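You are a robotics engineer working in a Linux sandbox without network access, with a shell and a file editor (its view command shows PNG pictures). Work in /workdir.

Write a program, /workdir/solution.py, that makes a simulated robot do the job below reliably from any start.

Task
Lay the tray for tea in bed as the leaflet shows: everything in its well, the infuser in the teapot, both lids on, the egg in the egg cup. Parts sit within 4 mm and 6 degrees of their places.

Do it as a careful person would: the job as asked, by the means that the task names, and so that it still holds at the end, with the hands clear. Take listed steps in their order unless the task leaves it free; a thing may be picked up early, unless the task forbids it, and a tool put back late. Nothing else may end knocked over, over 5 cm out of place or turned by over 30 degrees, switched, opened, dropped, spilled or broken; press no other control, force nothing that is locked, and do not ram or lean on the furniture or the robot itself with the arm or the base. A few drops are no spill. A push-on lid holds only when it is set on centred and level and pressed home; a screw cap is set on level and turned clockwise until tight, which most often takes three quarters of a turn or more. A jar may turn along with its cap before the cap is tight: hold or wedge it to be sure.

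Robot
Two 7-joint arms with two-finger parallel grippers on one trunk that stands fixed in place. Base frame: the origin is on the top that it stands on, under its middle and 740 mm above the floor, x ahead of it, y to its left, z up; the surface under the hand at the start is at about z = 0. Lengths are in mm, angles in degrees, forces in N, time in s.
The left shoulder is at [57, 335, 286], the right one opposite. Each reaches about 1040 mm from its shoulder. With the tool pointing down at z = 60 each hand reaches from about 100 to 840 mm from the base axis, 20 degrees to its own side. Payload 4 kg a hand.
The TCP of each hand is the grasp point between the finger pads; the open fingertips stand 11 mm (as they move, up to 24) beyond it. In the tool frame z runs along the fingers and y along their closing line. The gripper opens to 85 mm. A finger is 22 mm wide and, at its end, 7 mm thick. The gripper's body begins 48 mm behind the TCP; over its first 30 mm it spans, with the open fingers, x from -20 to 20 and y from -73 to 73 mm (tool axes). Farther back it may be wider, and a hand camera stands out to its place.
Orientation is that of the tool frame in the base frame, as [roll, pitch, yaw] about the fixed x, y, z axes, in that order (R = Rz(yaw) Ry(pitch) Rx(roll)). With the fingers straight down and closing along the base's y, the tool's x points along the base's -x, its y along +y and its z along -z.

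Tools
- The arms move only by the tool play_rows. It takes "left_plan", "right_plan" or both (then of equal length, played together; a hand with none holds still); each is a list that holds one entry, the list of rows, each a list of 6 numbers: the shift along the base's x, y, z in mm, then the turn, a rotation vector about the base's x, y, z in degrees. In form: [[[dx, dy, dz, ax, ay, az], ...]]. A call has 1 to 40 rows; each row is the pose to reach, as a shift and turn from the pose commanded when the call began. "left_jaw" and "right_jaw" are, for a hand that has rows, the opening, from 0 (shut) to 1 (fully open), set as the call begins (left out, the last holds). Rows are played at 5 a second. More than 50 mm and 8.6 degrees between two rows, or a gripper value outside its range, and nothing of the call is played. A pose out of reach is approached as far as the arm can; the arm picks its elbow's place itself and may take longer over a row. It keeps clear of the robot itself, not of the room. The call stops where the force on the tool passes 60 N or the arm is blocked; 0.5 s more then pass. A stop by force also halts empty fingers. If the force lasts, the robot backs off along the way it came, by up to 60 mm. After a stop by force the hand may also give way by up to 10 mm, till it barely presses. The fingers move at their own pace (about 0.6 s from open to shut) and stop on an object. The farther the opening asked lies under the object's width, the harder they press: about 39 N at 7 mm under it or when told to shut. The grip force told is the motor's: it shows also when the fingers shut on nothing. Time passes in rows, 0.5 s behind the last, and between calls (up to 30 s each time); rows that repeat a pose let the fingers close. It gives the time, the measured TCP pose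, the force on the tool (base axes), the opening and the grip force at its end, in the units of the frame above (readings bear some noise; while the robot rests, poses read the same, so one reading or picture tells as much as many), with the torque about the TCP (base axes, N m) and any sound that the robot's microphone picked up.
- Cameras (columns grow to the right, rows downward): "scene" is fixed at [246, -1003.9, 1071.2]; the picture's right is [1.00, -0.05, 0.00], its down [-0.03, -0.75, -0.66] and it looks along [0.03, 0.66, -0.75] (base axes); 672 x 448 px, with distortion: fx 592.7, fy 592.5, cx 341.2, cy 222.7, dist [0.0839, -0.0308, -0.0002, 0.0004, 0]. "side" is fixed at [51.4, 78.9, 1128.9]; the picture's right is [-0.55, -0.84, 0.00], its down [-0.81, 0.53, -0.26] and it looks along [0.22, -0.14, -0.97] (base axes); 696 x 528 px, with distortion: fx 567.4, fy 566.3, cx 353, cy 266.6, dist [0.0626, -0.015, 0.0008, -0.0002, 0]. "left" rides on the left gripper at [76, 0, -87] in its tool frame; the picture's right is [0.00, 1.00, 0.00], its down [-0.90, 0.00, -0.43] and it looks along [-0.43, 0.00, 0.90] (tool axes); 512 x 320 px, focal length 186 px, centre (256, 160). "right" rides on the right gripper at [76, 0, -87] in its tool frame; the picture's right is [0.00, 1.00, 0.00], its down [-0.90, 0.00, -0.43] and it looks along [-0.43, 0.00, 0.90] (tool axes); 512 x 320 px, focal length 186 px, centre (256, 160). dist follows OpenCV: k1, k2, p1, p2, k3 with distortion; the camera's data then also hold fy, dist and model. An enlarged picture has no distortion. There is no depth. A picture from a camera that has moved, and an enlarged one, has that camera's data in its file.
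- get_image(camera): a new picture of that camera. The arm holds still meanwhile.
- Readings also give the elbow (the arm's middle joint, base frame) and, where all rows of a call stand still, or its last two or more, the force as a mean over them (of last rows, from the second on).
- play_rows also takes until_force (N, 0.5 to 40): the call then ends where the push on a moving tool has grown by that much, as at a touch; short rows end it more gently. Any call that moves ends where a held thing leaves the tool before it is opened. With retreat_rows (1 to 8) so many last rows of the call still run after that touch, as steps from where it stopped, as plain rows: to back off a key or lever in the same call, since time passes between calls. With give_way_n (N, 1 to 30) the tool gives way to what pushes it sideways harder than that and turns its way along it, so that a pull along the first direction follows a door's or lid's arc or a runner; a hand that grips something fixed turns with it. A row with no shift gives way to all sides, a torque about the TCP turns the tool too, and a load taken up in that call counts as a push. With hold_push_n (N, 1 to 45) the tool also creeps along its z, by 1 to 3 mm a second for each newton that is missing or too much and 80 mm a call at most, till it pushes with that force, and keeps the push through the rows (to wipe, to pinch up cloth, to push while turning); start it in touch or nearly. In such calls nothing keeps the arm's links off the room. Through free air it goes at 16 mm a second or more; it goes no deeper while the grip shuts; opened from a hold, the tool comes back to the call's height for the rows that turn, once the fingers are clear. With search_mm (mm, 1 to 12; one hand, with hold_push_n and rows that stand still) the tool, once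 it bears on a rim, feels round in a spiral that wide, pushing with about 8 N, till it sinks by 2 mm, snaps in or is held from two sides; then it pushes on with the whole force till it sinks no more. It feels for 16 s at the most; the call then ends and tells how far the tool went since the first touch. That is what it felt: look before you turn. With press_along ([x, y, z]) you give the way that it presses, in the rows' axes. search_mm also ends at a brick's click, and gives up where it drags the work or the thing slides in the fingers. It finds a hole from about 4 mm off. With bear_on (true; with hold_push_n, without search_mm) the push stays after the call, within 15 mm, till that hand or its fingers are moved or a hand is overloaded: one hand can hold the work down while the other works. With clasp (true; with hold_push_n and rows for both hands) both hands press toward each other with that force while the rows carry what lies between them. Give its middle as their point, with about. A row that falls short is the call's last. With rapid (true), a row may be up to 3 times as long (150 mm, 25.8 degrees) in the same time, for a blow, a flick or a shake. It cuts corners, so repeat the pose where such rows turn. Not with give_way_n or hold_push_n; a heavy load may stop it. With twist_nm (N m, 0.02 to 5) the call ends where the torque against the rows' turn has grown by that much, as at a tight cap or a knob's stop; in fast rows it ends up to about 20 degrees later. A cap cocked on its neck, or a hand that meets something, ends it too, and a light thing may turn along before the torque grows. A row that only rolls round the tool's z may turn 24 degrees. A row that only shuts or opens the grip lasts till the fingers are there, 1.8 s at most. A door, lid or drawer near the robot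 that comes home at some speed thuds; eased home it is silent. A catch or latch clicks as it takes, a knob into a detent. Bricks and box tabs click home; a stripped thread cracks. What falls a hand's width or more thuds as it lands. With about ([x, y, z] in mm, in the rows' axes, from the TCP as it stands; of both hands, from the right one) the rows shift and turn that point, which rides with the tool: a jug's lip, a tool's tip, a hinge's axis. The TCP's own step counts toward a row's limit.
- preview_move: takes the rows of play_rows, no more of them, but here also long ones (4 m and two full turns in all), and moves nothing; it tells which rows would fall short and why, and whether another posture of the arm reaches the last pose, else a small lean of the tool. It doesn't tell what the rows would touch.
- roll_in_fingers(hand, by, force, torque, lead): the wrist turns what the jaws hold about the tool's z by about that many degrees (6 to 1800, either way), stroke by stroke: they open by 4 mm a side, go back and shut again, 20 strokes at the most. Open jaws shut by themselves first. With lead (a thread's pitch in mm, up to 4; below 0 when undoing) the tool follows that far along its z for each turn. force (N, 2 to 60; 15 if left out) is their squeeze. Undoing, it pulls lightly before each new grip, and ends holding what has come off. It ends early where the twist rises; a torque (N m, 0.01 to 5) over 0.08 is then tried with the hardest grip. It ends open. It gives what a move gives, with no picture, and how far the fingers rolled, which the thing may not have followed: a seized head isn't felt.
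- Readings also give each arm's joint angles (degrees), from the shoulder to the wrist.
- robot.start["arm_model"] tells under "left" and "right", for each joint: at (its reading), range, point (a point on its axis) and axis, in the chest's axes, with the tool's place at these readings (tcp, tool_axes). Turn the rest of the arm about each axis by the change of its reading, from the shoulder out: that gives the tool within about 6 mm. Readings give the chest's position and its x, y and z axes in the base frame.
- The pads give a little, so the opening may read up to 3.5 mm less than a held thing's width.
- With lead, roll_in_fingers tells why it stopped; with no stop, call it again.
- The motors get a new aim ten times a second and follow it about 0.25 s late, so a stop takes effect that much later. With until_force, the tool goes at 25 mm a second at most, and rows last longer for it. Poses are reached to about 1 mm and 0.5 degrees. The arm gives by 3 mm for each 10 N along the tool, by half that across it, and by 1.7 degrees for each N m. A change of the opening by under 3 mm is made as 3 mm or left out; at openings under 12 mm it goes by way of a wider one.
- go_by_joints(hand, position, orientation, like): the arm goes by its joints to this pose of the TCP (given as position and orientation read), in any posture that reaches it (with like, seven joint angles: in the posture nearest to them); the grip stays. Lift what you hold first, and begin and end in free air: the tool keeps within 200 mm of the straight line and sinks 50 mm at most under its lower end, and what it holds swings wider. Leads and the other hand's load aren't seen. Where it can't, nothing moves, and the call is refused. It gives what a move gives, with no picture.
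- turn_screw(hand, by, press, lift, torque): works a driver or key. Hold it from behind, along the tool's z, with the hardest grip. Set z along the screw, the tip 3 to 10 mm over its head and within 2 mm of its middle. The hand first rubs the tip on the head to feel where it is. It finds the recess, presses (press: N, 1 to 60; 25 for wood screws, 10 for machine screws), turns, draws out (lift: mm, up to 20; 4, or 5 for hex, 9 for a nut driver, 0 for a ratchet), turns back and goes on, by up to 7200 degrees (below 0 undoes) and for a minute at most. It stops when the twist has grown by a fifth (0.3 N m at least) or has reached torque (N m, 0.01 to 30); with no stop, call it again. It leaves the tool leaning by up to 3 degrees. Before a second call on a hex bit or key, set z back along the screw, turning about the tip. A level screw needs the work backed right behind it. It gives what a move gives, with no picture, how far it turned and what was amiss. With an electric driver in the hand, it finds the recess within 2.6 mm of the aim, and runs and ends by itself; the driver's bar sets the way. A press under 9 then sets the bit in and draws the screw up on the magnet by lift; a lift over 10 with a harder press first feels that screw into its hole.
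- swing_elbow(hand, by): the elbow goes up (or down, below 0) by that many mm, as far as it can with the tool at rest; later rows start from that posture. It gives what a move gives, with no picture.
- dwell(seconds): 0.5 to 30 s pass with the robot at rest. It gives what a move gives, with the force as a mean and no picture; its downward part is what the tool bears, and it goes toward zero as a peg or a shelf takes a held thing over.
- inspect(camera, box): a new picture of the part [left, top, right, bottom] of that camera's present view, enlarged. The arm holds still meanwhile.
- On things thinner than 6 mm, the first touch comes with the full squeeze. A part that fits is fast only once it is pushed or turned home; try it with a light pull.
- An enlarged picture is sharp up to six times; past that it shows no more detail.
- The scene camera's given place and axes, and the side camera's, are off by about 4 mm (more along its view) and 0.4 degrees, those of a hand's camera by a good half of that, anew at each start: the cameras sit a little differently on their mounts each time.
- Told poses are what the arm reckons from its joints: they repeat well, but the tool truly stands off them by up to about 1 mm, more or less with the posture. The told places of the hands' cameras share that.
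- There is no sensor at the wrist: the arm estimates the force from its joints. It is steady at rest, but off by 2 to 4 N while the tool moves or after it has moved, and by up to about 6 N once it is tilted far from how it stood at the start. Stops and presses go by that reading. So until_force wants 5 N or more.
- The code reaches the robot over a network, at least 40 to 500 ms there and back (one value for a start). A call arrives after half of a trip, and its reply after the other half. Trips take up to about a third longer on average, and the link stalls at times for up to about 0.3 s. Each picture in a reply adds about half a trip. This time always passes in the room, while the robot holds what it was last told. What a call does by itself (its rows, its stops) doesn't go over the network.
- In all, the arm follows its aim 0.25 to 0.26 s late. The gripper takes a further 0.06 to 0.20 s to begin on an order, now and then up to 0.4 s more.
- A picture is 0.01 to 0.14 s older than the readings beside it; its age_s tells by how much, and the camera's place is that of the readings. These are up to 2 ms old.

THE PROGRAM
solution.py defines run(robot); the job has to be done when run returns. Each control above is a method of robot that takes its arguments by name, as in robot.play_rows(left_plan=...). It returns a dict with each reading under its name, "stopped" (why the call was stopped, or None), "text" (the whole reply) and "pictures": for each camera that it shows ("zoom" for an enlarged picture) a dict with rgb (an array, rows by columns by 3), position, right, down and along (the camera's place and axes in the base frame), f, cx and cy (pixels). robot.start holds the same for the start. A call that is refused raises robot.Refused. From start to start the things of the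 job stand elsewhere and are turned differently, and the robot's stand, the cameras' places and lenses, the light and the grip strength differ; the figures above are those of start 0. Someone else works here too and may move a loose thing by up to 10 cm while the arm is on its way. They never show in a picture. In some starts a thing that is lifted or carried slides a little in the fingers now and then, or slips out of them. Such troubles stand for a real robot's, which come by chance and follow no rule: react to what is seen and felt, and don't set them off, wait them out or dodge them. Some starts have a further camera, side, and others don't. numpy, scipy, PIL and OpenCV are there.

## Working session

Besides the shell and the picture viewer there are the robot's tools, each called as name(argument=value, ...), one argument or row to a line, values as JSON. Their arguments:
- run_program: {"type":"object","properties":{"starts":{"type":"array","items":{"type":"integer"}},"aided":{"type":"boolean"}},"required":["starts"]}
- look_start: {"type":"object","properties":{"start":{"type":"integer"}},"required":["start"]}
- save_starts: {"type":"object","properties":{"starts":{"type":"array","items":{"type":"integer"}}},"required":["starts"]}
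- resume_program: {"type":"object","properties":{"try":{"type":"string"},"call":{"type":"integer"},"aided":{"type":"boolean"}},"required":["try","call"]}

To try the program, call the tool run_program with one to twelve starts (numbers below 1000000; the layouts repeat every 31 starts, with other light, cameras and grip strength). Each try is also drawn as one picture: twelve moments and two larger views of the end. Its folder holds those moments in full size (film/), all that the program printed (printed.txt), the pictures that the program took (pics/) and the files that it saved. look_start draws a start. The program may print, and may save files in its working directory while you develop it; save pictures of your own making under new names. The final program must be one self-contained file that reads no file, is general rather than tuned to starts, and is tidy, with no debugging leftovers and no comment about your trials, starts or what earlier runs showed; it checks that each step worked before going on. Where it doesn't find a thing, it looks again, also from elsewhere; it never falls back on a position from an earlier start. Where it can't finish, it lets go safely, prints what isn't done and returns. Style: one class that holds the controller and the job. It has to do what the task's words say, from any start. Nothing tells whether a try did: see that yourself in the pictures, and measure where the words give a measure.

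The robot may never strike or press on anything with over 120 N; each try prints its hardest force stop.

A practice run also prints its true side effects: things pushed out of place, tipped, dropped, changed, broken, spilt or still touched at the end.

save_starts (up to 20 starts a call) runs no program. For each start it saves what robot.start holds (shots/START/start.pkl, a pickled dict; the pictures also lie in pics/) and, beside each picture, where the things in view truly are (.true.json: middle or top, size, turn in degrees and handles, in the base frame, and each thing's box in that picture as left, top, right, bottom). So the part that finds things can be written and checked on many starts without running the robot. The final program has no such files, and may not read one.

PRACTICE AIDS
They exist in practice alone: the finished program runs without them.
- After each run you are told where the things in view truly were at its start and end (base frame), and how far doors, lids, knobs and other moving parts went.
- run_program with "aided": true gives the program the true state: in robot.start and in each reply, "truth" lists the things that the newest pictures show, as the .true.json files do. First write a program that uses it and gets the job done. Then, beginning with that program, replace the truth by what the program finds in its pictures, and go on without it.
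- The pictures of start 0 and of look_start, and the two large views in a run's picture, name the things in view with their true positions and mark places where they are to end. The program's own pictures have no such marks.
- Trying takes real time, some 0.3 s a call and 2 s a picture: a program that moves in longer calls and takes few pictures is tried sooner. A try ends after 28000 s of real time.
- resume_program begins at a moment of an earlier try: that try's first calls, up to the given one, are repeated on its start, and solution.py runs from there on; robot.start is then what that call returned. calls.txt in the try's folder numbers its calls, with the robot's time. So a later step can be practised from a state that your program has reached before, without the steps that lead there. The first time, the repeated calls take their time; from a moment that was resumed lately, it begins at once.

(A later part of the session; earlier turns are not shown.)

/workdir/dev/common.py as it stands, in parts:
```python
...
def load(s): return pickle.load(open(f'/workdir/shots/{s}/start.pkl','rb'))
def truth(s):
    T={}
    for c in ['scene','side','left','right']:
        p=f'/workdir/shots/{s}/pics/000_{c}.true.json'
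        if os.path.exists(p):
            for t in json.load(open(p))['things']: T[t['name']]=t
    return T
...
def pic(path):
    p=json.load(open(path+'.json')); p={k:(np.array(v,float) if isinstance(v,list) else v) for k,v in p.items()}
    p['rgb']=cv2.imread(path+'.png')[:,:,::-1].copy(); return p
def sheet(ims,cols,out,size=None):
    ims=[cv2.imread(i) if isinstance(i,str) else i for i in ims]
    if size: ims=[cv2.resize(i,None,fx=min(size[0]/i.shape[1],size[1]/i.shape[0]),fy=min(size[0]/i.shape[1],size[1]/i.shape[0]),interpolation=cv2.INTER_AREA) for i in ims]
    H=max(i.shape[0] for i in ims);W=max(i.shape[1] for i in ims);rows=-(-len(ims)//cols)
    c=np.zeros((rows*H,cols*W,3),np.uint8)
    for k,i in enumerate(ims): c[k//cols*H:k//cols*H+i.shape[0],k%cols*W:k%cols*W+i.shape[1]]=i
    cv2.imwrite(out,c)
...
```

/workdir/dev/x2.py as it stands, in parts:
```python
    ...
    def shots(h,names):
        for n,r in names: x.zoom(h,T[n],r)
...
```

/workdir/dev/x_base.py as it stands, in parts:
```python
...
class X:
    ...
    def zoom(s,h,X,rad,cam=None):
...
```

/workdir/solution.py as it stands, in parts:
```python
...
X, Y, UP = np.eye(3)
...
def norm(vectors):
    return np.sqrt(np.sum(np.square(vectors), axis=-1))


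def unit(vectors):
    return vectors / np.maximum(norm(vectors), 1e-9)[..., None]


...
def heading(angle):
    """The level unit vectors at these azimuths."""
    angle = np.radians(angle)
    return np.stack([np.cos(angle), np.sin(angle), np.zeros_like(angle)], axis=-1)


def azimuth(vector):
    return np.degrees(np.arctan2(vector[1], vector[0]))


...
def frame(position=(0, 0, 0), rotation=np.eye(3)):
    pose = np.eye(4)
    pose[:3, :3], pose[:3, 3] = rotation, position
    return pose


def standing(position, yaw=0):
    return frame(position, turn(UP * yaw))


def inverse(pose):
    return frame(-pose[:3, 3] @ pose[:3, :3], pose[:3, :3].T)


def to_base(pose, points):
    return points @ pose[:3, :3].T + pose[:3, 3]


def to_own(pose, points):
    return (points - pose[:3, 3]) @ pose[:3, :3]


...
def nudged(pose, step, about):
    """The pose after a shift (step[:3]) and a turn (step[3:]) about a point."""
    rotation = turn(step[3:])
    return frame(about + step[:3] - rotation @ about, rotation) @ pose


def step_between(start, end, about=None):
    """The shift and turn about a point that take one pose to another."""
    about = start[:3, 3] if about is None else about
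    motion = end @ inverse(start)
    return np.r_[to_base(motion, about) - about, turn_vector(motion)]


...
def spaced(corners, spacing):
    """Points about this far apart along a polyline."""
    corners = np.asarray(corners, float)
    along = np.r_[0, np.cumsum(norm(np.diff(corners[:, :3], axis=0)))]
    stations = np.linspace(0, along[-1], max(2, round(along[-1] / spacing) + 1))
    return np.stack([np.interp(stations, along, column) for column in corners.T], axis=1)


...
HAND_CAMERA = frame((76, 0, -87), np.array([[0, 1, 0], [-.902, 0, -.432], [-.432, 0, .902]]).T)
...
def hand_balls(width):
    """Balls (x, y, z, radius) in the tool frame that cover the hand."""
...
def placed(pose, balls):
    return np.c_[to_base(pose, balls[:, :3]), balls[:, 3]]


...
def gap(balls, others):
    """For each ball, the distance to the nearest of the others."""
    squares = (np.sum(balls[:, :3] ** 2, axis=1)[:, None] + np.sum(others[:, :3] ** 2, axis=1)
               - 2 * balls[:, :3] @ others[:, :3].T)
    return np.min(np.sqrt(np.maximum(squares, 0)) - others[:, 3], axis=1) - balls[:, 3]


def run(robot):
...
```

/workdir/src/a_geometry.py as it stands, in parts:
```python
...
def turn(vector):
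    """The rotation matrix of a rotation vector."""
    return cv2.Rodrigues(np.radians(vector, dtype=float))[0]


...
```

```bash
cd /workdir
cat > src/c_shapes.py <<'E'
# ------------------------------------------------------------------ shapes

CELL, RIM = 0.25, 30


def shape(profile=(), tubes=(), boxes=(), holes=(), wires=()):
    """A solid: a turned profile (r, z) with tubes (x, y, z, r), or boxes with round holes.

    The profile runs from the axis out along the foot, up the outside and back
    to the axis. Wires are further edges, as lines through points.
    """
    solid = Record(profile=np.array(profile, float), boxes=boxes, holes=holes, field=None)
    runs = [spaced(tube, 2.5) for tube in tubes]
    solid.balls = np.vstack(runs + [np.empty((0, 4))])
    solid.runs = np.vstack([unit(np.gradient(run[:, :3], axis=0)) for run in runs] + [np.empty((0, 3))])
    lines = [spaced(wire, 5) for wire in wires]
    solid.wires = np.vstack([np.c_[line, unit(np.gradient(line, axis=0))] for line in lines]
                            + [np.empty((0, 6))])
    if len(profile):
        radius, height = solid.profile.max(axis=0)
        corners = np.array([(-radius, -radius, 0), (radius, radius, height)])
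        mask = np.zeros((int((radius + RIM) / CELL), int((height + 2 * RIM) / CELL)), np.uint8)
        cv2.fillPoly(mask, [np.int32((solid.profile + (0, RIM))[:, ::-1] / CELL + 0.5)], 1)
        outside, inside = (cv2.distanceTransform(part, cv2.DIST_L2, cv2.DIST_MASK_PRECISE)
                           for part in (1 - mask, mask))
        solid.field = (outside - inside + mask) * CELL
        sides = unit(np.diff(solid.profile, axis=0))
        solid.normals = np.c_[sides[:, 1], -sides[:, 0]]
        solid.creases = np.sum(sides[:-1] * sides[1:], axis=1) < np.cos(np.radians(38))
        solid.rings = np.array([(vertex, angle) for vertex, (r, _) in enumerate(solid.profile[1:-1])
                                for angle in np.linspace(0, 360, int(2 * r) + 6, endpoint=False)])
    else:
        corners = np.vstack([to_base(pose, np.array(list(product(*zip(-half, half))))) for pose, half in boxes])
    solid.low, solid.high = corners.min(axis=0), corners.max(axis=0)
    solid.middle = (solid.low + solid.high) / 2
    solid.size = max([norm(solid.high - solid.middle), *(norm(solid.balls[:, :3] - solid.middle) + solid.balls[:, 3])])
    return solid


def box(low, high, pose=np.eye(4)):
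    low, high = np.array(low, float), np.array(high, float)
    return pose @ frame((low + high) / 2), (high - low) / 2


def circle(x, y, z, radius):
    return (x, y, z) + radius * heading(np.linspace(0, 360, 145))


def core_distance(solid, points):
    """How far points in its own frame lie outside a solid, tubes aside."""
    if solid.field is not None:
        cells = np.stack([np.hypot(points[..., 0], points[..., 1]), points[..., 2] + RIM], axis=-1) / CELL
        held = np.clip(cells, 0, np.array(solid.field.shape) - 1)
        near = solid.field[tuple(np.moveaxis(np.int32(held + 0.5), -1, 0))]
        return np.where(near > 0, np.hypot(near, norm(cells - held) * CELL), near)
    beyond = np.array([np.abs(to_own(pose, points)) - half for pose, half in solid.boxes])
    near = np.min(norm(np.maximum(beyond, 0)) + np.minimum(beyond.max(axis=-1), 0), axis=0)
    for x, y, floor, radius in solid.holes:
        near = np.maximum(near, np.minimum(radius - norm(points[..., :2] - (x, y)), points[..., 2] - floor))
    return near


def distance(solid, pose, balls):
    """How far each ball lies from a solid at a pose; only roughly where that is far."""
    points = to_own(pose, balls[:, :3])
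    result = norm(points - solid.middle) - solid.size - balls[:, 3]
    near = result < 40
    if near.any():
        own = np.c_[points[near], balls[near, 3]]
        result[near] = core_distance(solid, own[:, :3]) - own[:, 3]
        if len(solid.balls):
            result[near] = np.minimum(result[near], gap(own, solid.balls))
    return result


def behind_balls(points, eye, balls):
    """Which points the balls hide from the eye."""
    rays, offsets = unit(points - eye), balls[:, :3] - eye
    along = rays @ offsets.T
    miss = np.sum(offsets ** 2, axis=1) - along ** 2 - balls[:, 3] ** 2
    entry = along - np.sqrt(np.maximum(-miss, 0))
    return np.any((miss < 0) & (along > 0) & (entry < norm(points - eye)[:, None]), axis=1)


def behind(solid, points, eye, margin):
    """Which points the solid, grown by a margin, hides from the eye (all in its frame)."""
    hidden = behind_balls(points, eye, solid.balls + (0, 0, 0, margin))
    rays = unit(eye - points) + 1e-9
    grown = max(margin, 0)
    walls = (np.array([solid.low - grown, solid.high + grown])[:, None] - points) / rays
    enter = np.maximum(walls.min(axis=0).max(axis=1), 0)
    leave = np.minimum(walls.max(axis=0).min(axis=1), norm(eye - points))
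    through = (leave > enter) & ~hidden
    if through.any():
        steps = enter[through, None] + (leave - enter)[through, None] * np.linspace(0.01, 1, 36) ** 1.3
        samples = points[through, None] + steps[..., None] * rays[through, None]
        hidden[through] = core_distance(solid, samples).min(axis=1) < margin
    return hidden


def turned_outline(solid, eye):
    """Points and directions along the rims and the silhouette of a turned profile."""
    vertex, outward = np.int32(solid.rings[:, 0]), heading(solid.rings[:, 1])
    r, z = solid.profile[vertex + 1].T
    sight = np.c_[outward @ eye - r, eye[2] - z]
    before, after = (np.sum(sight * solid.normals[vertex + side], axis=1) > 0 for side in (0, 1))
    rings = np.c_[outward * r[:, None] + UP * z[:, None], np.cross(UP, outward)]
    lines = [rings[(before != after) | (before & solid.creases[vertex])]]
    for start, end, normal in zip(solid.profile, solid.profile[1:], solid.normals):
        level, reach = normal @ (start - (0, eye[2])), normal[0] * norm(eye[:2])
        count = round(norm(end - start) / 3)
        if abs(level) < abs(reach) and count:
            r, z = (start + np.outer((np.arange(count) + 0.5) / count, end - start)).T
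            for outward in heading(azimuth(eye) + np.degrees(np.arccos(level / reach)) * np.array([-1, 1])):
                direction = normal[0] * UP - normal[1] * outward
                lines.append(np.c_[np.outer(r, outward) + np.outer(z, UP), np.tile(direction, (count, 1))])
    return np.vstack(lines)


def outline(solid, eye, part):
    """The edges of a solid that show from the eye, as rows of point and direction.

    The part is "body", "tubes" or "all". Everything is in the solid's frame.
    """
    lines = [solid.wires]
    if part != "tubes" and solid.field is not None:
        lines.append(turned_outline(solid, eye))
    if part != "body":
        aside = unit(np.cross(solid.runs, solid.balls[:, :3] - eye)) * solid.balls[:, 3:]
        lines += [np.c_[solid.balls[:, :3] + side * aside, solid.runs] for side in (-1, 1)]
    lines = np.vstack(lines)
    return lines[~behind(solid, lines[:, :3], eye, -0.45)]


E
cat > src/d_things.py <<'E'
# ------------------------------------------------------------------ things

WELL_FLOOR, DECK = 6.0, 15.0
WELLS = {"teapot": (-62, 45, 47.5), "milk jug": (68, 65, 27.5), "sugar pot": (134, 61, 30.5),
         "cup": (88, -52.5, 43.7), "egg cup": (-30, -66.5, 22.7), "timer": (-114, -66.5, 17.7)}


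def lid(radius, spigot):
    return shape([(0, 0), (spigot, 0), (spigot, 7), (radius, 7), (radius, 10), (radius * .6, 14), (7, 16),
                  (7, 21), (10, 22), (10, 29), (8, 31), (0, 31)])


SHAPES = {
    "teapot": shape(
        [(0, 0), (45, 0), (46, 1), (46, 12), (52, 20), (56, 32), (56, 50), (50, 64), (35, 84), (33.5, 86), (33.5, 92),
         (30.5, 92), (30.5, 84), (47, 63), (53, 50), (53, 32), (43, 12), (43, 4), (0, 4)],
        [[(49, 0, 70, 5), (74, 0, 75, 5), (87, 0, 64, 5), (87, 0, 44, 5), (81, 0, 38, 5), (57, 0, 31, 5)],
         [(-57, 0, 39, 12), (-72, 0, 47, 9), (-77, 0, 73, 7), (-88, 0, 86, 6)]]),
    "infuser": shape([(0, 0), (27, 0), (27, 52), (34, 52), (34, 55), (25, 55), (25, 2), (0, 2)]),
    "teapot lid": lid(34, 24),
    "sugar pot": shape([(0, 0), (27, 0), (29, 2), (29, 50), (26, 50), (26, 4), (0, 4)]),
    "milk jug": shape(
        [(0, 0), (24, 0), (26, 2), (26, 35), (22.3, 56), (24, 68), (21, 68), (19.3, 56), (23, 35), (23, 4), (0, 4)],
        [[(0, 23, 57, 3.3), (0, 41, 57, 3.3), (0, 45, 51, 3.3), (0, 45, 32, 3.3), (0, 40, 26, 3.3), (0, 26, 22, 3.3)]]),
    "sugar lid": lid(29, 24),
    "timer": shape([(0, 0), (16, 0), (16, 7), (1, 7), (1, 71), (16, 71), (16, 78), (0, 78)],
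                   [[(*12 * heading(a)[:2], z, 2.2) for z in (7, 71)] for a in (0, 120, 240)]),
    "egg cup": shape([(0, 0), (21, 0), (21, 8), (13, 10), (13, 16), (23, 28), (25, 45), (22.5, 45), (20, 30),
                      (10, 21), (0, 20)]),
    "egg": shape([(20.5 * np.sin(a) * (1 + .12 * np.cos(a)), 27 - 27 * np.cos(a)) for a in np.linspace(0, np.pi, 19)]),
    "cup": shape(
        [(0, 0), (40, 0), (42, 2), (42, 68), (39, 68), (39, 5), (0, 5)],
        [[(0, 42, 56, 4), (0, 61, 56, 4), (0, 67, 50, 4), (0, 67, 26, 4), (0, 61, 20, 4), (0, 42, 16, 4)]]),
    "egg ring": shape([(0, 0), (19, 0), (19, 12), (15, 12), (15, 1), (0, 1)]),
    "tray": shape(
        boxes=[box((-180, -120, 0), (180, 120, DECK)), box((-180, -120, 0), (-172, 120, 36)),
               box((172, -120, 0), (180, 120, 36)), box((-180, -120, 0), (180, -112, 26)),
               box((-180, 112, 0), (180, 120, 26))],
        holes=[(x, y, WELL_FLOOR, r) for x, y, r in WELLS.values()],
        wires=[circle(x, y, z, r) for x, y, r in WELLS.values() for z in (WELL_FLOOR, DECK)]),
}


E
cat > src/e_vision.py <<'E'
# ------------------------------------------------------------------ vision

TAPS = 24


def project(view, points):
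    """Where points show in a view, in pixels from the first pixel's centre, and how deep."""
    own = to_own(view.camera, points)
    depth = np.maximum(own[..., 2], 1.0)
    return view.f * own[..., :2] / depth[..., None] + view.centre, depth


def in_picture(view, pixels, border=2):
    return np.all((pixels >= border) & (pixels <= np.array(view.image.shape[1::-1]) - 1 - border), axis=-1)


def sample(image, pixels):
    """The image at these pixels, an array of any shape with two columns."""
    flat = np.float32(pixels).reshape(-1, pixels.shape[-2], 2)
    rows = [cv2.remap(image, flat[first:first + 30000], None, cv2.INTER_LINEAR, borderMode=cv2.BORDER_REPLICATE)
            for first in range(0, len(flat), 30000)]
    return np.concatenate(rows).reshape(pixels.shape[:-1] + image.shape[2:])


def unhidden(view, points, others):
    """Which points neither the robot nor another thing hides in a view."""
    eye = view.camera[:3, 3]
    free = in_picture(view, project(view, points)[0]) & ~behind_balls(points, eye, view.robot)
    for solid, pose in others:
        if free.any():
            own, own_eye = to_own(pose, points[free]), to_own(pose, eye)
            if behind_balls(own, own_eye, np.r_[solid.middle, solid.size][None]).any():
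                free[free] = ~behind(solid, own, own_eye, 0.8)
    return free


def edges_near(solid, pose, view, others, reach, part):
    """The edges that a view shows across the outline of a solid, up to reach to each side.

    For each point of the outline: the strength and place of the edges on its
    normal, and how far it moves along that normal with a step of the pose.
    """
    eye = view.camera[:3, 3]
    lines = outline(solid, to_own(pose, eye), part)
    points, directions = to_base(pose, lines[:, :3]), lines[:, 3:] @ pose[:3, :3].T
    across = np.cross(directions, unit(points - eye))
    keep = unhidden(view, points, others) & (norm(across) > 0.2)
    if not keep.any():
        return None
    points, directions, across = points[keep], directions[keep], unit(across[keep])
    pixels, depth = project(view, points)
    normal = project(view, points + across)[0] - pixels
    tangent = unit(project(view, points + directions)[0] - pixels)
    pitch = np.median(depth) / view.f
    offsets = np.linspace(-reach, reach, 2 * TAPS + 1)
    strip = sample(view.image, pixels[:, None, None] + normal[:, None, None] * offsets[:, None]
                   + tangent[:, None, None] * np.arange(-2, 3)[:, None, None] * max(0.9, 0.5 / pitch))
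    blur = max(0.7 * pitch * TAPS / reach, 0.8)
    level = norm(gaussian_filter1d(strip.mean(axis=1), 2 * blur, axis=1, mode="nearest")) + 25
    slope = norm(gaussian_filter1d(strip.mean(axis=1), blur, axis=1, order=1, mode="nearest")) * blur * 2.5
    skew = norm(gaussian_filter1d(strip[:, 3:].mean(axis=1) - strip[:, :2].mean(axis=1), blur, axis=1, mode="nearest"))
    contrast = np.maximum(slope - 0.4 * skew, 0) / level
    left, mid, right = slope[:, :-2], slope[:, 1:-1], slope[:, 2:]
    peak = (mid > left) & (mid >= right)
    strength = np.pad(peak * contrast[:, 1:-1] / (contrast[:, 1:-1] + 0.05), ((0, 0), (1, 1)))
    fraction = np.pad(peak * (right - left) / np.maximum(4 * mid - 2 * left - 2 * right, 1e-6), ((0, 0), (1, 1)))
    lever = np.radians(np.cross(points - to_base(pose, solid.middle), across))
    return Record(strength=strength, place=offsets + fraction * reach / TAPS, motion=np.c_[across, lever],
                  pitch=np.full(len(points), pitch), points=points)


def gather(solid, pose, views, others, reach, part="all"):
    found = [edges for view in views if (edges := edges_near(solid, pose, view, others, reach, part))]
    return Record(**{key: np.concatenate([vars(edges)[key] for edges in found])
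                     for key in vars(found[0])}) if found else None


def nearest_edges(edges, step, slack):
    """For each point of the outline after a step: how well its best edge backs it, and where that lies."""
    miss = (edges.place - (edges.motion @ step)[:, None]) / np.hypot(slack, 0.6 * edges.pitch)[:, None]
    backing = edges.strength * np.exp(-0.5 * miss ** 2)
    best = np.arange(len(miss)), backing.argmax(axis=1)
    return backing[best], edges.place[best]


def best_step(edges, reach, spread, origin):
    """Searches, by ever narrower draws, for the step that lays the outline on the most edges."""
    random = np.random.default_rng(0)
    width = reach / 14 + 0.5 * np.median(edges.pitch)
    offsets = np.linspace(-reach, reach, 2 * TAPS + 1)
    backing = np.zeros((len(edges.place), 2 * TAPS + 3), np.float32)
    for lag in range(-8, 9):
        spill = np.roll(np.pad(edges.strength, ((0, 0), (9, 9))), lag, axis=1)[:, 8:-8]
        backing = np.maximum(backing, spill * np.exp(-0.5 * (lag * (offsets[1] - offsets[0]) / width) ** 2))
    backing[:, [0, -1]] = 0
    rows = random.permutation(len(backing))[:400]
    motion = edges.motion[rows]
    stiffness = motion.T @ motion / len(rows)
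    mean, cover = np.zeros(6), np.linalg.inv(np.diag(spread ** -2.0) + stiffness * (3.5 / reach) ** 2)
    for count in (1500, 600, 400, 400, 300, 300):
        steps = np.vstack([mean, mean + random.standard_normal((count, 6)) @ np.linalg.cholesky(cover).T])
        taps = np.int32(np.clip(steps @ motion.T * TAPS / reach + TAPS + 1.5, 0, 2 * TAPS + 2))
        score = backing[rows, taps].mean(axis=1) - 0.004 * np.sum(((steps - origin) / spread) ** 2, axis=1)
        elite = steps[np.argsort(-score)[:24]]
        mean = elite[0]
        cover = (elite - mean).T @ (elite - mean) / len(elite) + 0.05 * cover
    return mean


def fit(solid, guess, views, others, reach, spread, part="all"):
    """Lays the outline of a solid on the edges in the views, starting from a guess.

    It looks reach mm to each side; spread is how far the guess may be off along
    and about each axis. The result holds the pose, the score (0 to 1: how much
    of the outline is backed by edges) and the weight of the evidence.
    """
    pose, spread, searching = guess, np.array(spread, float), True
    for _ in range(6):
        edges = gather(solid, pose, views, others, reach, part)
        if edges is None or len(edges.place) < 15:
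            return Record(pose=guess, score=0.0, count=0, weight=np.zeros((6, 6)))
        about = to_base(pose, solid.middle)
        origin = step_between(pose, guess, about)
        step = best_step(edges, reach, spread, origin) if searching else np.zeros(6)
        for slack in np.array([1, .7, .5, .5]) * (reach / 10 if searching else 0.3):
            backing, place = nearest_edges(edges, step, slack)
            trust = backing / (0.15 + 0.3 * edges.pitch) ** 2 * min(1, 25 / len(place))
            weight = (edges.motion.T * trust) @ edges.motion
            step = np.linalg.solve(weight + np.diag(spread ** -2.0),
                                   edges.motion.T @ (trust * place) + origin / spread ** 2)
        pose = nudged(pose, step, about)
        if not searching:
            break
        finest = 1.2 + 2 * edges.pitch.max()
        searching, reach = reach > 1.5 * finest, max(reach / 2.2, finest)
    return Record(pose=pose, score=nearest_edges(edges, step, 0.3)[0].mean(), count=len(place), weight=weight)


E
cat > dev/lib.py <<'E'
import sys,glob,json,time,os
sys.path.insert(0,'/workdir/dev')
from common import load,truth,pic,sheet
for _f in sorted(glob.glob('/workdir/src/[a-g]_*.py')): exec(compile(open(_f).read(),_f,'exec'))
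np.set_printoptions(precision=2,suppress=True,linewidth=170)
NAMES={'teapot':'small green teapot','infuser':'steel infuser','teapot lid':'green teapot lid','sugar pot':'white sugar pot','milk jug':'white milk jug','sugar lid':'white sugar lid','timer':'red sand timer','egg cup':'blue egg cup','egg':'boiled egg','cup':'yellow cup','tray':'bamboo bed tray','leaflet':'tea tray leaflet'}
OFF={'milk jug':14,'cup':14.5}
def true_pose(T,n):
    t=T[NAMES[n]]; return standing(t['centre'],t['yaw'])@frame((0,-OFF.get(n,0),-t['size'][2]/2))
def mkview(path,width=None,err=np.eye(4)):
    p=pic(path); R=np.stack([p['right'],p['down'],p['along']],1); u,_,v=np.linalg.svd(R); cam=frame(p['position'],u@v)
    tool=cam@inverse(HAND_CAMERA)
    return Record(image=np.float32(p['rgb']),camera=cam@err,told=cam,f=p['f'],centre=np.array([p['cx'],p['cy']])-.5,robot=placed(tool,hand_balls(85. if width is None else width))+(0,0,0,1.5),tool=tool,path=path)
def overlay(view,items,others=(),k=2,crop=None,part='all',gain=1):
    im=cv2.resize(np.uint8(np.clip(view.image[:,:,::-1]*gain,0,255)),None,fx=k,fy=k,interpolation=cv2.INTER_CUBIC); allp=[]
    for i,(solid,pose) in enumerate(items):
        L=outline(solid,to_own(pose,view.camera[:3,3]),part); P=to_base(pose,L[:,:3]); P=P[unhidden(view,P,list(others)+items[:i]+items[i+1:])]
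        for u in (project(view,P)[0]+.5)*k-.5: cv2.circle(im,tuple(np.int32(u*16)),int(9*k/2),(255,0,255),-1,cv2.LINE_AA,4); allp.append(u)
    if crop and allp:
        a=np.int32(np.maximum(np.min(allp,0)-crop,0)); b=np.int32(np.max(allp,0)+crop); im=im[a[1]:b[1],a[0]:b[0]]
    return im
E
cat > /tmp/t.py <<'E'
exec(open('/workdir/dev/lib.py').read())
T=truth(3); ims=[]
for n,ks in {'teapot':['006','012'],'milk jug':['007'],'sugar pot':['008','014'],'teapot lid':['009','015'],'infuser':['019'],'cup':['030','038'],'timer':['031','039'],'egg':['032'],'sugar lid':['033','041'],'egg cup':['035','042']}.items():
    for k in ks:
        v=mkview(f'runs/006_start3/pics/{k}_zoom'); g=true_pose(T,n); t=time.time()
        r=fit(SHAPES[n],g,[v],[],10,[4,4,4,8,8,3]); print(n,k,step_between(g,r.pose),'%.2f'%r.score,r.count,'%.2fs'%(time.time()-t))
        ims.append(overlay(v,[(SHAPES[n],r.pose)],crop=20))
sheet(ims[:8],4,'out/a.png',(480,480)); sheet(ims[8:],5,'out/b.png',(400,400))
E
python /tmp/t.py
```

```text
teapot 006 [-1.03  1.04  0.15  1.84 -0.7  -1.1 ] 0.51 404 0.08s
teapot 012 [ 1.14 -0.02  0.22  1.78  0.2  -0.38] 0.46 429 0.08s
milk jug 007 [-3.48  5.18 -2.32 -0.07  0.25 -0.78] 0.68 239 0.04s
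sugar pot 008 [-1.54 -0.3  -1.29  0.18  0.3   0.  ] 0.58 205 0.04s
sugar pot 014 [ 1.73 -1.42  0.41  0.21  0.14  0.  ] 0.52 165 0.03s
teapot lid 009 [-2.18 -0.29 -3.21  0.68 -0.6   0.  ] 0.71 181 0.04s
teapot lid 015 [ 0.77 -0.98 -0.1   0.47  0.44 -0.  ] 0.49 202 0.04s
infuser 019 [-0.84  0.01 -0.51  0.17  0.08  0.  ] 0.66 230 0.04s
cup 030 [-1.31  3.   -5.39  0.19 -0.01 -0.3 ] 0.59 297 0.05s
cup 038 [ 2.1   2.54 -0.53 -1.07  0.22 -0.47] 0.57 323 0.05s
timer 031 [-2.03  2.65 -3.25  0.32  0.5   2.32] 0.57 229 0.04s
timer 039 [ 1.79  6.36 -1.3   1.84 -0.27  1.21] 0.51 288 0.05s
egg 032 [ 3.   -1.22  7.72 -0.63 -0.88 -0.  ] 0.87 64 0.02s
sugar lid 033 [-2.05  2.35 -4.24  0.22 -0.5   0.  ] 0.61 174 0.03s
sugar lid 041 [ 2.43  2.63 -1.14 -0.55 -0.4   0.  ] 0.50 187 0.04s
egg cup 035 [ 1.1   2.5   1.53  0.41 -2.48  0.01] 0.60 153 0.04s
egg cup 042 [ 2.44  2.79 -1.29  1.14 -0.99  0.  ] 0.51 243 0.04s
```

View /workdir/out/a.png

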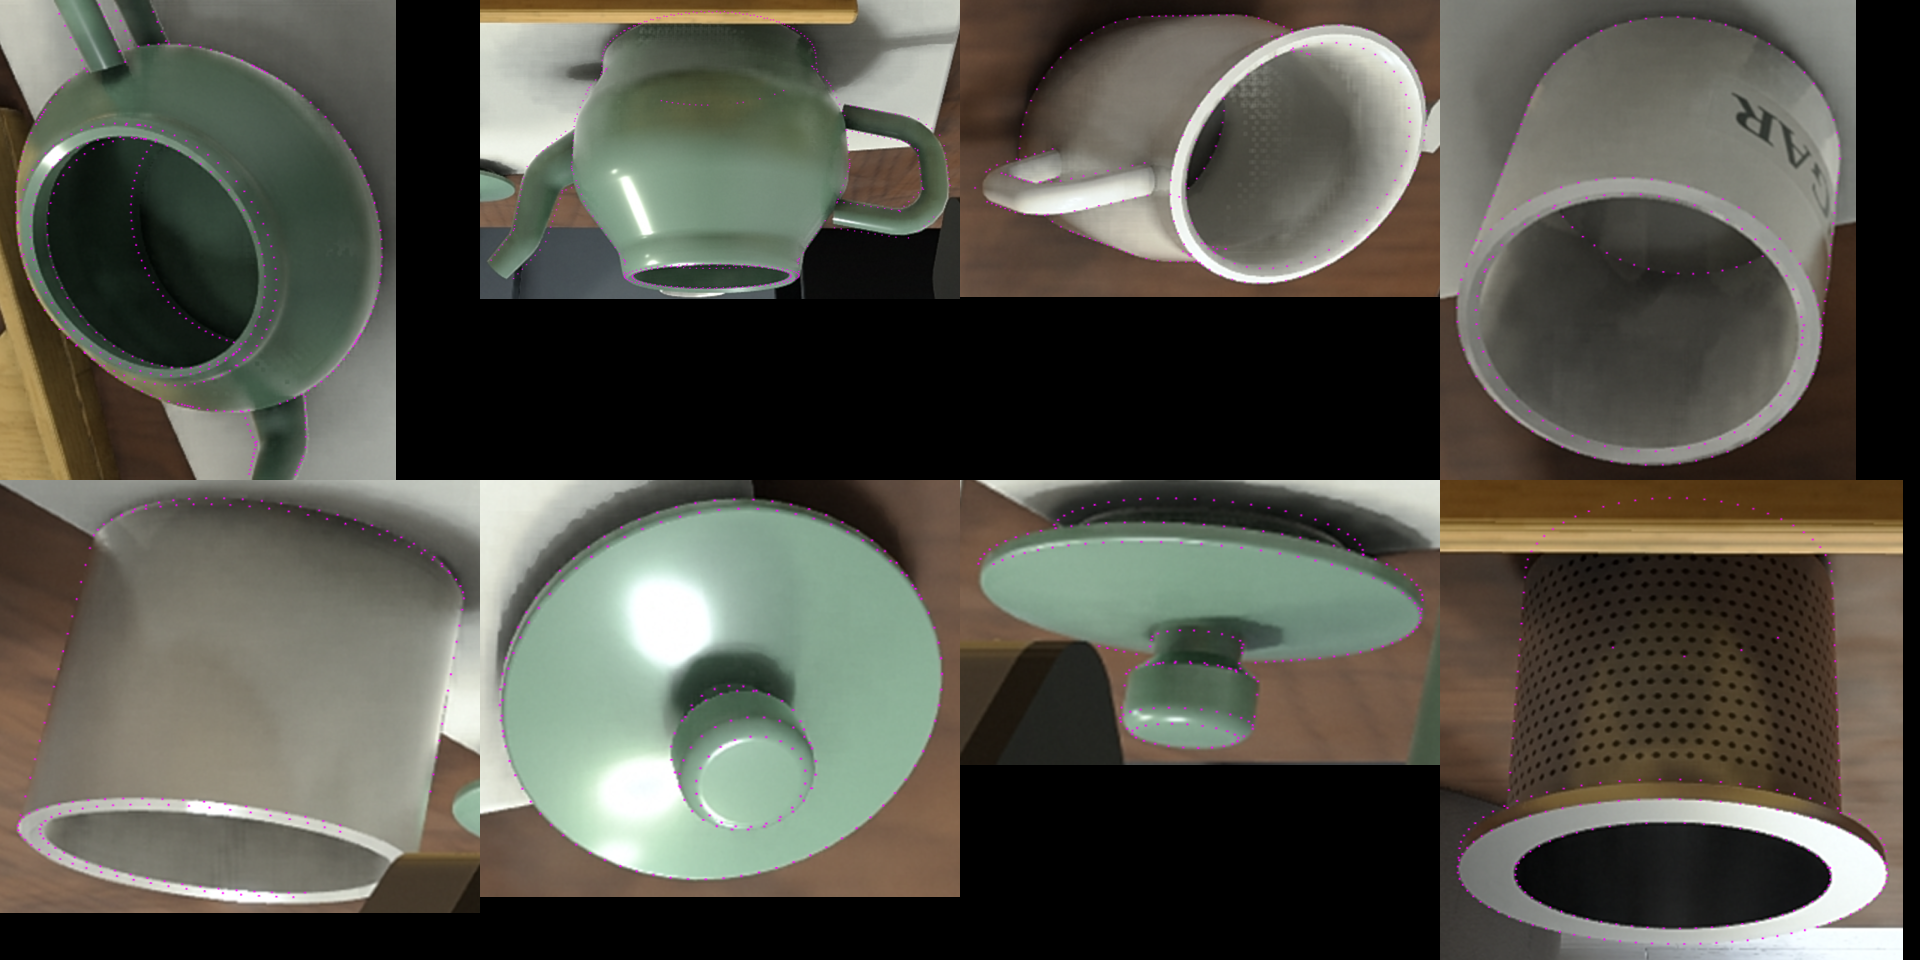

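```bash
cd /workdir && cat >> dev/lib.py <<'E'
def survey(run):
    d=json.load(open(run+'/shots.json')); fs=sorted(glob.glob(run+'/pics/*zoom.png')); V=[]
    for f,s in zip(fs,d['shots']):
        v=mkview(f[:-4]); v.hand=s['hand']; v.tool=np.array(s['tool']); V.append(v)
    return V,d['truth']
RUNS=sorted(glob.glob('/workdir/runs/009_*')+glob.glob('/workdir/runs/010_*'),key=lambda r:int(r.split('start')[1]))
def adj(pose,about):
    "maps a step in pose's own axes (about its origin) to a base step about a point"
    R=pose[:3,:3]; d=about-pose[:3,3]; K=np.array([[0,d[2],-d[1]],[-d[2],0,d[0]],[d[1],-d[0],0]])
    return np.block([[R,K@R*np.pi/180],[np.zeros((3,3)),R]])
def own(step): return frame(step[:3],turn(step[3:]))
E
cat > dev/ba_tray.py <<'E'
exec(open('/workdir/dev/lib.py').read())
W=np.array(list(WELLS.values()),float); Z=np.array([WELL_FLOOR,DECK])
def mk():
    b=SHAPES['tray'].boxes; b=[box((-180,-120,0),(180,120,Z[1]))]+b[1:]
    return shape(boxes=b,holes=[(x,y,Z[0],r) for x,y,r in W],wires=[circle(x,y,z,r) for x,y,r in W for z in Z])
D=[]
for run in RUNS:
    V,T=survey(run); g=true_pose(T,'tray'); S=mk(); keep=[]
    for v in V:
        r=fit(S,g,[v],[],10,[4,4,4,.5,.5,1])
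        if r.count>350 and r.score>.4: v.e=np.zeros(6); v.first=r.pose; keep.append(v)
    D.append(Record(V=keep,tray=g,truth=g,cam={'left':np.zeros(6),'right':np.zeros(6)})); print(run,len(keep))
for it in range(5):
    S=mk(); n=20+sum(18+6*len(d.V) for d in D); H=np.zeros((n,n)); b=np.zeros(n); o=20; res=[]
    def prior(i,val,sig): idx=np.arange(i,i+len(sig)); H[idx,idx]+=1/np.square(sig); b[idx]-=val/np.square(sig)
    prior(0,np.zeros(20),np.full(20,3.))
    for d in D:
        d.o=o; about=to_base(d.tray,S.middle); prior(o,step_between(d.truth,d.tray,about),[.7,.7,.3,.05,.05,.4])
        for k,h in enumerate(d.cam): prior(o+6+6*k,d.cam[h],[3,3,5,.3,.3,.3])
        for j,v in enumerate(d.V):
            k=list(d.cam).index(v.hand); v.camera=v.told@own(d.cam[v.hand]+v.e); i=o+18+6*j; prior(i,v.e,[.3,.3,.3,.04,.04,.04])
            r=fit(S,d.tray,[v],[],8 if it==0 else 3,[3,3,3,.5,.5,.5]); e=gather(S,r.pose,[v],[],3); w,pl=nearest_edges(e,np.zeros(6),.5)
            s=step_between(d.tray,r.pose,about); pl=pl+e.motion@s
            P=to_own(r.pose,e.points); a=e.motion[:,:3]@r.pose[:3,:3]; wi=np.argmin(np.abs(norm(P[:,None,:2]-W[:,:2])-W[:,2]),1); N=np.arange(len(P))
            J=np.zeros((len(P),20+18)); J[N,3*wi]=a[:,0]; J[N,3*wi+1]=a[:,1]; J[N,3*wi+2]=np.sum(a[:,:2]*unit(P[:,:2]-W[wi,:2]),1); top=P[:,2]>Z.mean(); J[N,18+top]=a[:,2]
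            J[:,20:26]=e.motion; J[:,26:32]=J[:,32:38]=-e.motion@adj(v.camera,about)
            idx=np.r_[0:20,o:o+6,o+6+6*k:o+12+6*k,i:i+6]; w=w/.5**2*.15
            H[np.ix_(idx,idx)]+=(J.T*w)@J; b[idx]+=J.T@(w*pl); res.append(r.score)
        o+=18+6*len(d.V)
    x=np.linalg.solve(H,b); W+=x[:18].reshape(6,3); Z+=x[18:20]
    for d in D:
        d.tray=nudged(d.tray,x[d.o:d.o+6],to_base(d.tray,S.middle))
        for k,h in enumerate(d.cam): d.cam[h]+=x[d.o+6+6*k:d.o+12+6*k]
        for j,v in enumerate(d.V): v.e+=x[d.o+18+6*j:d.o+24+6*j]
    print(it,np.mean(res),Z,W.ravel())
for d in D: print(step_between(d.truth,d.tray),d.cam['left'],d.cam['right'],np.std([v.e for v in d.V],0))
d=D[9]; v=d.V[3]; v=max(d.V,key=lambda v:v.tool[0,0]<0); cv2.imwrite('out/a.png',overlay(v,[(mk(),d.tray)],k=3))
import pickle; pickle.dump({r:(d.cam,d.tray) for r,d in zip(RUNS,D)},open('out/cal.pkl','wb'))
E
python dev/ba_tray.py
```

```text
/workdir/runs/010_start4 4
/workdir/runs/010_start5 4
/workdir/runs/010_start6 6
/workdir/runs/009_start8 5
/workdir/runs/010_start12 5
/workdir/runs/010_start13 5
/workdir/runs/010_start14 4
/workdir/runs/010_start17 5
/workdir/runs/009_start21 6
/workdir/runs/010_start22 4
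/workdir/runs/010_start23 6
/workdir/runs/010_start28 4
0 0.6961491651150581 [ 6.23 13.93] [ -61.68   46.16   47.62   68.55   65.89   27.61  135.47   61.79   30.57   88.36  -52.23   43.7   -29.9   -66.     22.64 -114.86  -65.8    17.57]
1 0.7509176425200074 [ 6.79 13.91] [ -61.64   46.15   47.59   68.54   65.88   27.6   135.6    61.78   30.6    88.33  -52.24   43.66  -29.86  -66.     22.62 -114.95  -65.8    17.59]
2 0.7573003615472101 [ 7.13 14.02] [ -61.62   46.13   47.58   68.53   65.87   27.59  135.61   61.77   30.6    88.32  -52.24   43.65  -29.85  -65.99   22.62 -114.96  -65.8    17.6 ]
3 0.7579293188065251 [ 7.26 14.08] [ -61.62   46.12   47.58   68.53   65.86   27.59  135.61   61.76   30.6    88.31  -52.24   43.64  -29.85  -65.99   22.62 -114.96  -65.8    17.6 ]
4 0.7579823557855726 [ 7.31 14.11] [ -61.62   46.12   47.58   68.53   65.85   27.59  135.61   61.76   30.6    88.31  -52.24   43.64  -29.85  -65.98   22.62 -114.96  -65.8    17.6 ]
[ 0.26 -0.85 -0.03 -0.01  0.01 -0.06] [ 1.49 -1.75 -7.71  0.01  0.25 -0.02] [ 2.32  0.97 -1.41 -0.09  0.21  0.02] [0.62 0.16 0.12 0.02 0.07 0.02]
[-0.69  0.59  0.01 -0.01  0.03  0.38] [-0.95 -0.14  0.68 -0.1  -0.17  0.1 ] [-1.39 -3.   -1.4  -0.25 -0.28 -0.01] [0.08 0.13 0.1  0.02 0.01 0.  ]
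[ 0.34 -0.03  0.03 -0.01  0.02 -0.09] [-0.95 -2.39 -0.37 -0.31 -0.11 -0.  ] [-0.34 -2.74  1.95  0.08 -0.06 -0.  ] [0.17 0.06 0.05 0.01 0.02 0.01]
[-0.52  0.27 -0.01 -0.02  0.02 -0.16] [ 3.28 -1.18  0.37 -0.15  0.12  0.11] [-0.14  1.32 -3.14  0.15  0.09 -0.06] [0.22 0.11 0.07 0.02 0.02 0.01]
[-0.88  0.3   0.01 -0.01  0.02  0.11] [-1.33 -1.53 -2.78 -0.16  0.12 -0.08] [ 0.87 -1.2   1.63 -0.32  0.05  0.12] [0.19 0.05 0.03 0.01 0.02 0.  ]
[ 0.33 -0.44  0.01 -0.01 -0.01 -0.04] [ 1.76  0.76 -0.17 -0.18  0.05  0.01] [ 0.33  0.08  3.78 -0.02  0.01 -0.1 ] [0.22 0.32 0.12 0.04 0.02 0.01]
[ 0.16  0.08 -0.01 -0.01  0.01 -0.16] [-1.63 -0.49 -4.06 -0.04  0.13 -0.1 ] [-0.23  0.75  2.21  0.09 -0.01  0.07] [0.29 0.18 0.07 0.02 0.03 0.01]
[ 0.57  0.7  -0.   -0.    0.    0.08] [-2.83  1.04 -1.27 -0.23 -0.14 -0.19] [-0.19 -0.69  0.63 -0.02  0.02 -0.03] [0.07 0.24 0.12 0.03 0.01 0.01]
[ 0.84 -0.42 -0.   -0.    0.01  0.03] [ 0.93  2.51 -1.01 -0.28  0.1  -0.05] [-1.96 -0.81  2.29 -0.05 -0.08  0.03] [0.09 0.09 0.07 0.01 0.01 0.01]
[-0.93 -0.42  0.   -0.02  0.03  0.21] [ 0.39  0.89 -0.46 -0.09  0.18  0.29] [ 0.67 -2.6  -1.08 -0.12 -0.11  0.12] [0.17 0.18 0.08 0.02 0.02 0.01]
[ 0.27 -0.19 -0.02  0.01  0.02  0.07] [ 0.61 -0.37 -0.56 -0.16 -0.03 -0.04] [ 0.06  0.69 -5.06 -0.15  0.25 -0.1 ] [0.07 0.11 0.03 0.01 0.01 0.  ]
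[ 0.18  0.36  0.02 -0.01  0.01 -0.34] [ 0.44 -1.36 -1.04 -0.15  0.12  0.03] [-0.5  -2.11  2.52 -0.09 -0.   -0.19] [0.03 0.18 0.02 0.02 0.   0.01]
```

View /workdir/out/a.png

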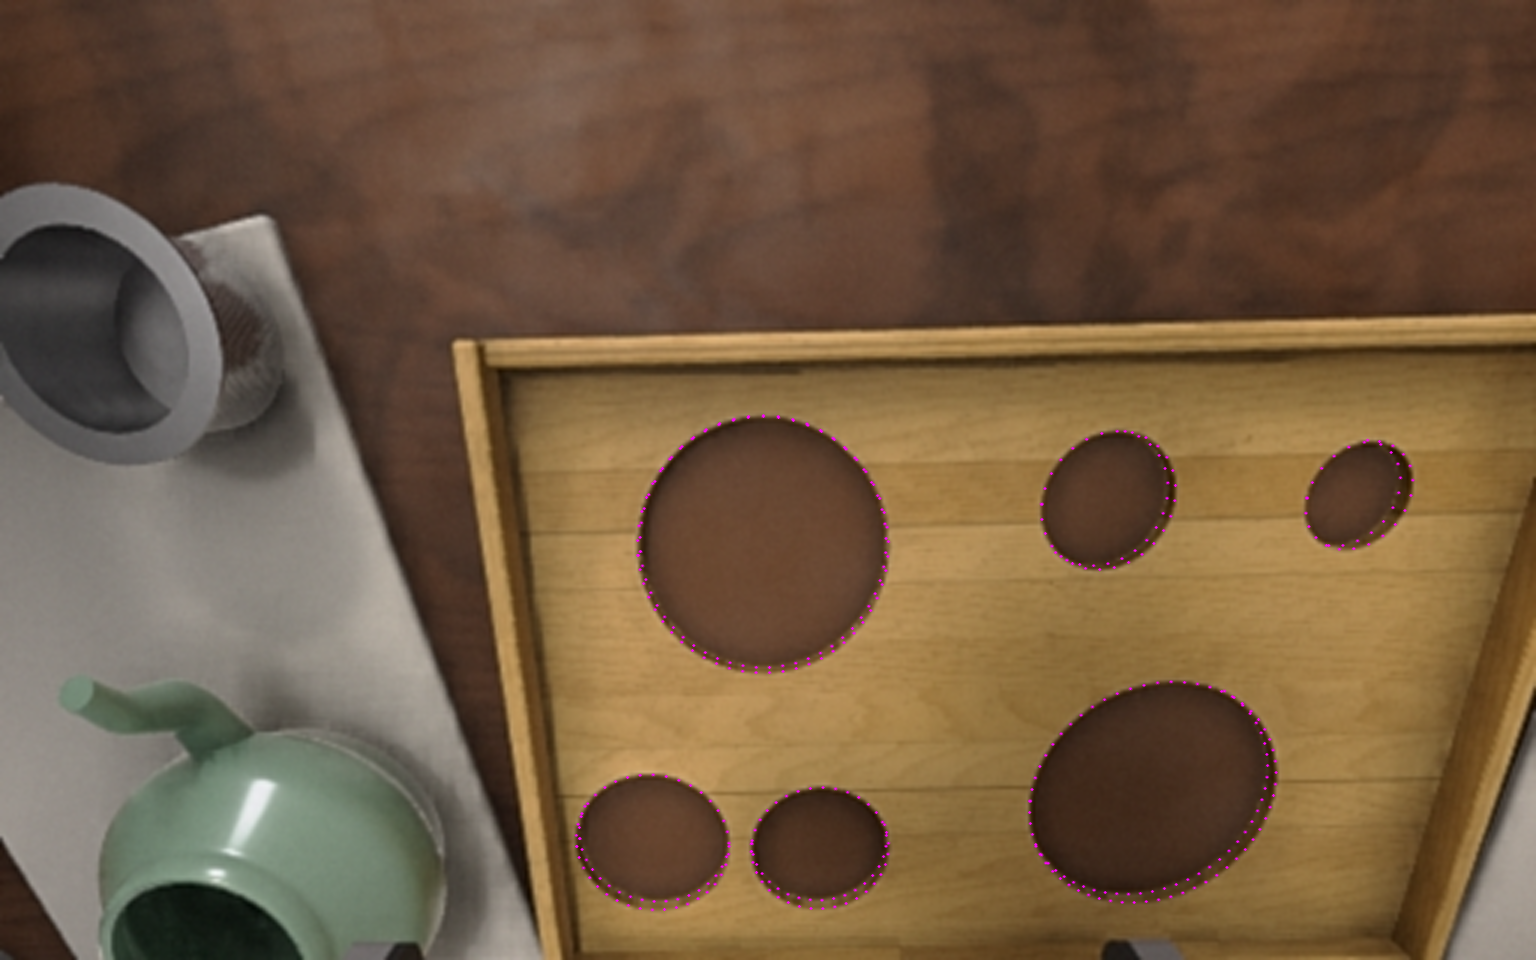

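```bash
cd /workdir && cat > /tmp/t.py <<'E'
exec(open('/workdir/dev/lib.py').read())
import pickle; cal=pickle.load(open('out/cal.pkl','rb'))
def scan(name,pose_of,line,A,B,ra,rb,k=12):
    "edge support for a straight line moved by u*A+v*B"
    us=np.arange(*ra); vs=np.arange(*rb); acc=np.zeros((len(vs),len(us))); n=np.zeros_like(acc)
    for run in RUNS:
        V,T=survey(run); cam,tray=cal[run]; pose=pose_of(T,tray)
        for v in V:
            v.camera=v.told@own(cam[v.hand]); g=cv2.GaussianBlur(v.image,(0,0),.6); m=norm(np.concatenate([cv2.Sobel(g,-1,1,0),cv2.Sobel(g,-1,0,1)],2))/8/(norm(g)+25); m=np.float32(m/(m+.08))
            P=to_base(pose,spaced(line,15)[None,None]+us[None,:,None,None]*A+vs[:,None,None,None]*B); px=project(v,P)[0]; ok=in_picture(v,px)
            acc+=(sample(m,px)*ok).sum(2); n+=ok.sum(2)
    a=acc/np.maximum(n,1); pk=np.argwhere((a==maximum_filter(a,5))); pk=sorted(pk,key=lambda p:-a[tuple(p)])[:5]
    print(name,[(round(us[j],1),round(vs[i],1),round(a[i,j],2)) for i,j in pk])
tr=lambda T,t:t
for s in(-1,1):
    scan('long',tr,[(-160,0,0),(160,0,0)],s*Y,UP,(104,128,.3),(-3,44,.5)); scan('end',tr,[(0,-100,0),(0,100,0)],s*X,UP,(164,188,.3),(-3,44,.5))
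lf=lambda T,t:standing((*T['tea tray leaflet']['centre'][:2],0),T['tea tray leaflet']['yaw'])
scan('leaf bottom',lf,[(-200,0,0),(200,0,0)],Y,UP,(-115,-70,.5),(-5,25,1))
scan('leaf top',lf,[(-200,0,0),(200,0,0)],Y,UP,(30,120,1),(240,285,1))
E
python /tmp/t.py 2>&1 | sed 's/np.float64//g; s/np.int64//g'; python -c "
import sys; sys.path.insert(0,'dev')
from common import *
sheet(['runs/008_start19/pics/'+f for f in sorted(os.listdir('runs/008_start19/pics')) if f[:3] in('124','126','127','128') and f.endswith('png')],2,'out/a.png',(700,440))"
```

```text
long [((120.2), (29.5), (0.78)), ((112.1), (30.0), (0.73)), ((121.1), (15.5), (0.65)), ((110.6), (43.5), (0.62)), ((120.8), (-0.5), (0.57))]
end [((179.3), (36.0), (0.77)), ((183.8), (28.5), (0.62)), ((176.6), (43.5), (0.58)), ((172.1), (34.5), (0.58)), ((185.3), (15.5), (0.55))]
long [((119.9), (31.0), (0.76)), ((122.6), (10.5), (0.64)), ((121.1), (20.5), (0.63)), ((112.7), (14.0), (0.57)), ((125.9), (18.0), (0.55))]
end [((179.9), (35.5), (0.74)), ((172.7), (35.5), (0.65)), ((175.7), (29.0), (0.59)), ((168.8), (17.5), (0.51)), ((185.9), (21.5), (0.49))]
leaf bottom [((-97.0), (6), (0.78)), ((-93.5), (20), (0.65)), ((-91.0), (11), (0.45)), ((-74.0), (-5), (0.39)), ((-70.5), (24), (0.39))]
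leaf top [((57), (264), (0.71)), ((79), (283), (0.62)), ((80), (274), (0.62)), ((82), (244), (0.61)), ((81), (255), (0.61))]
```

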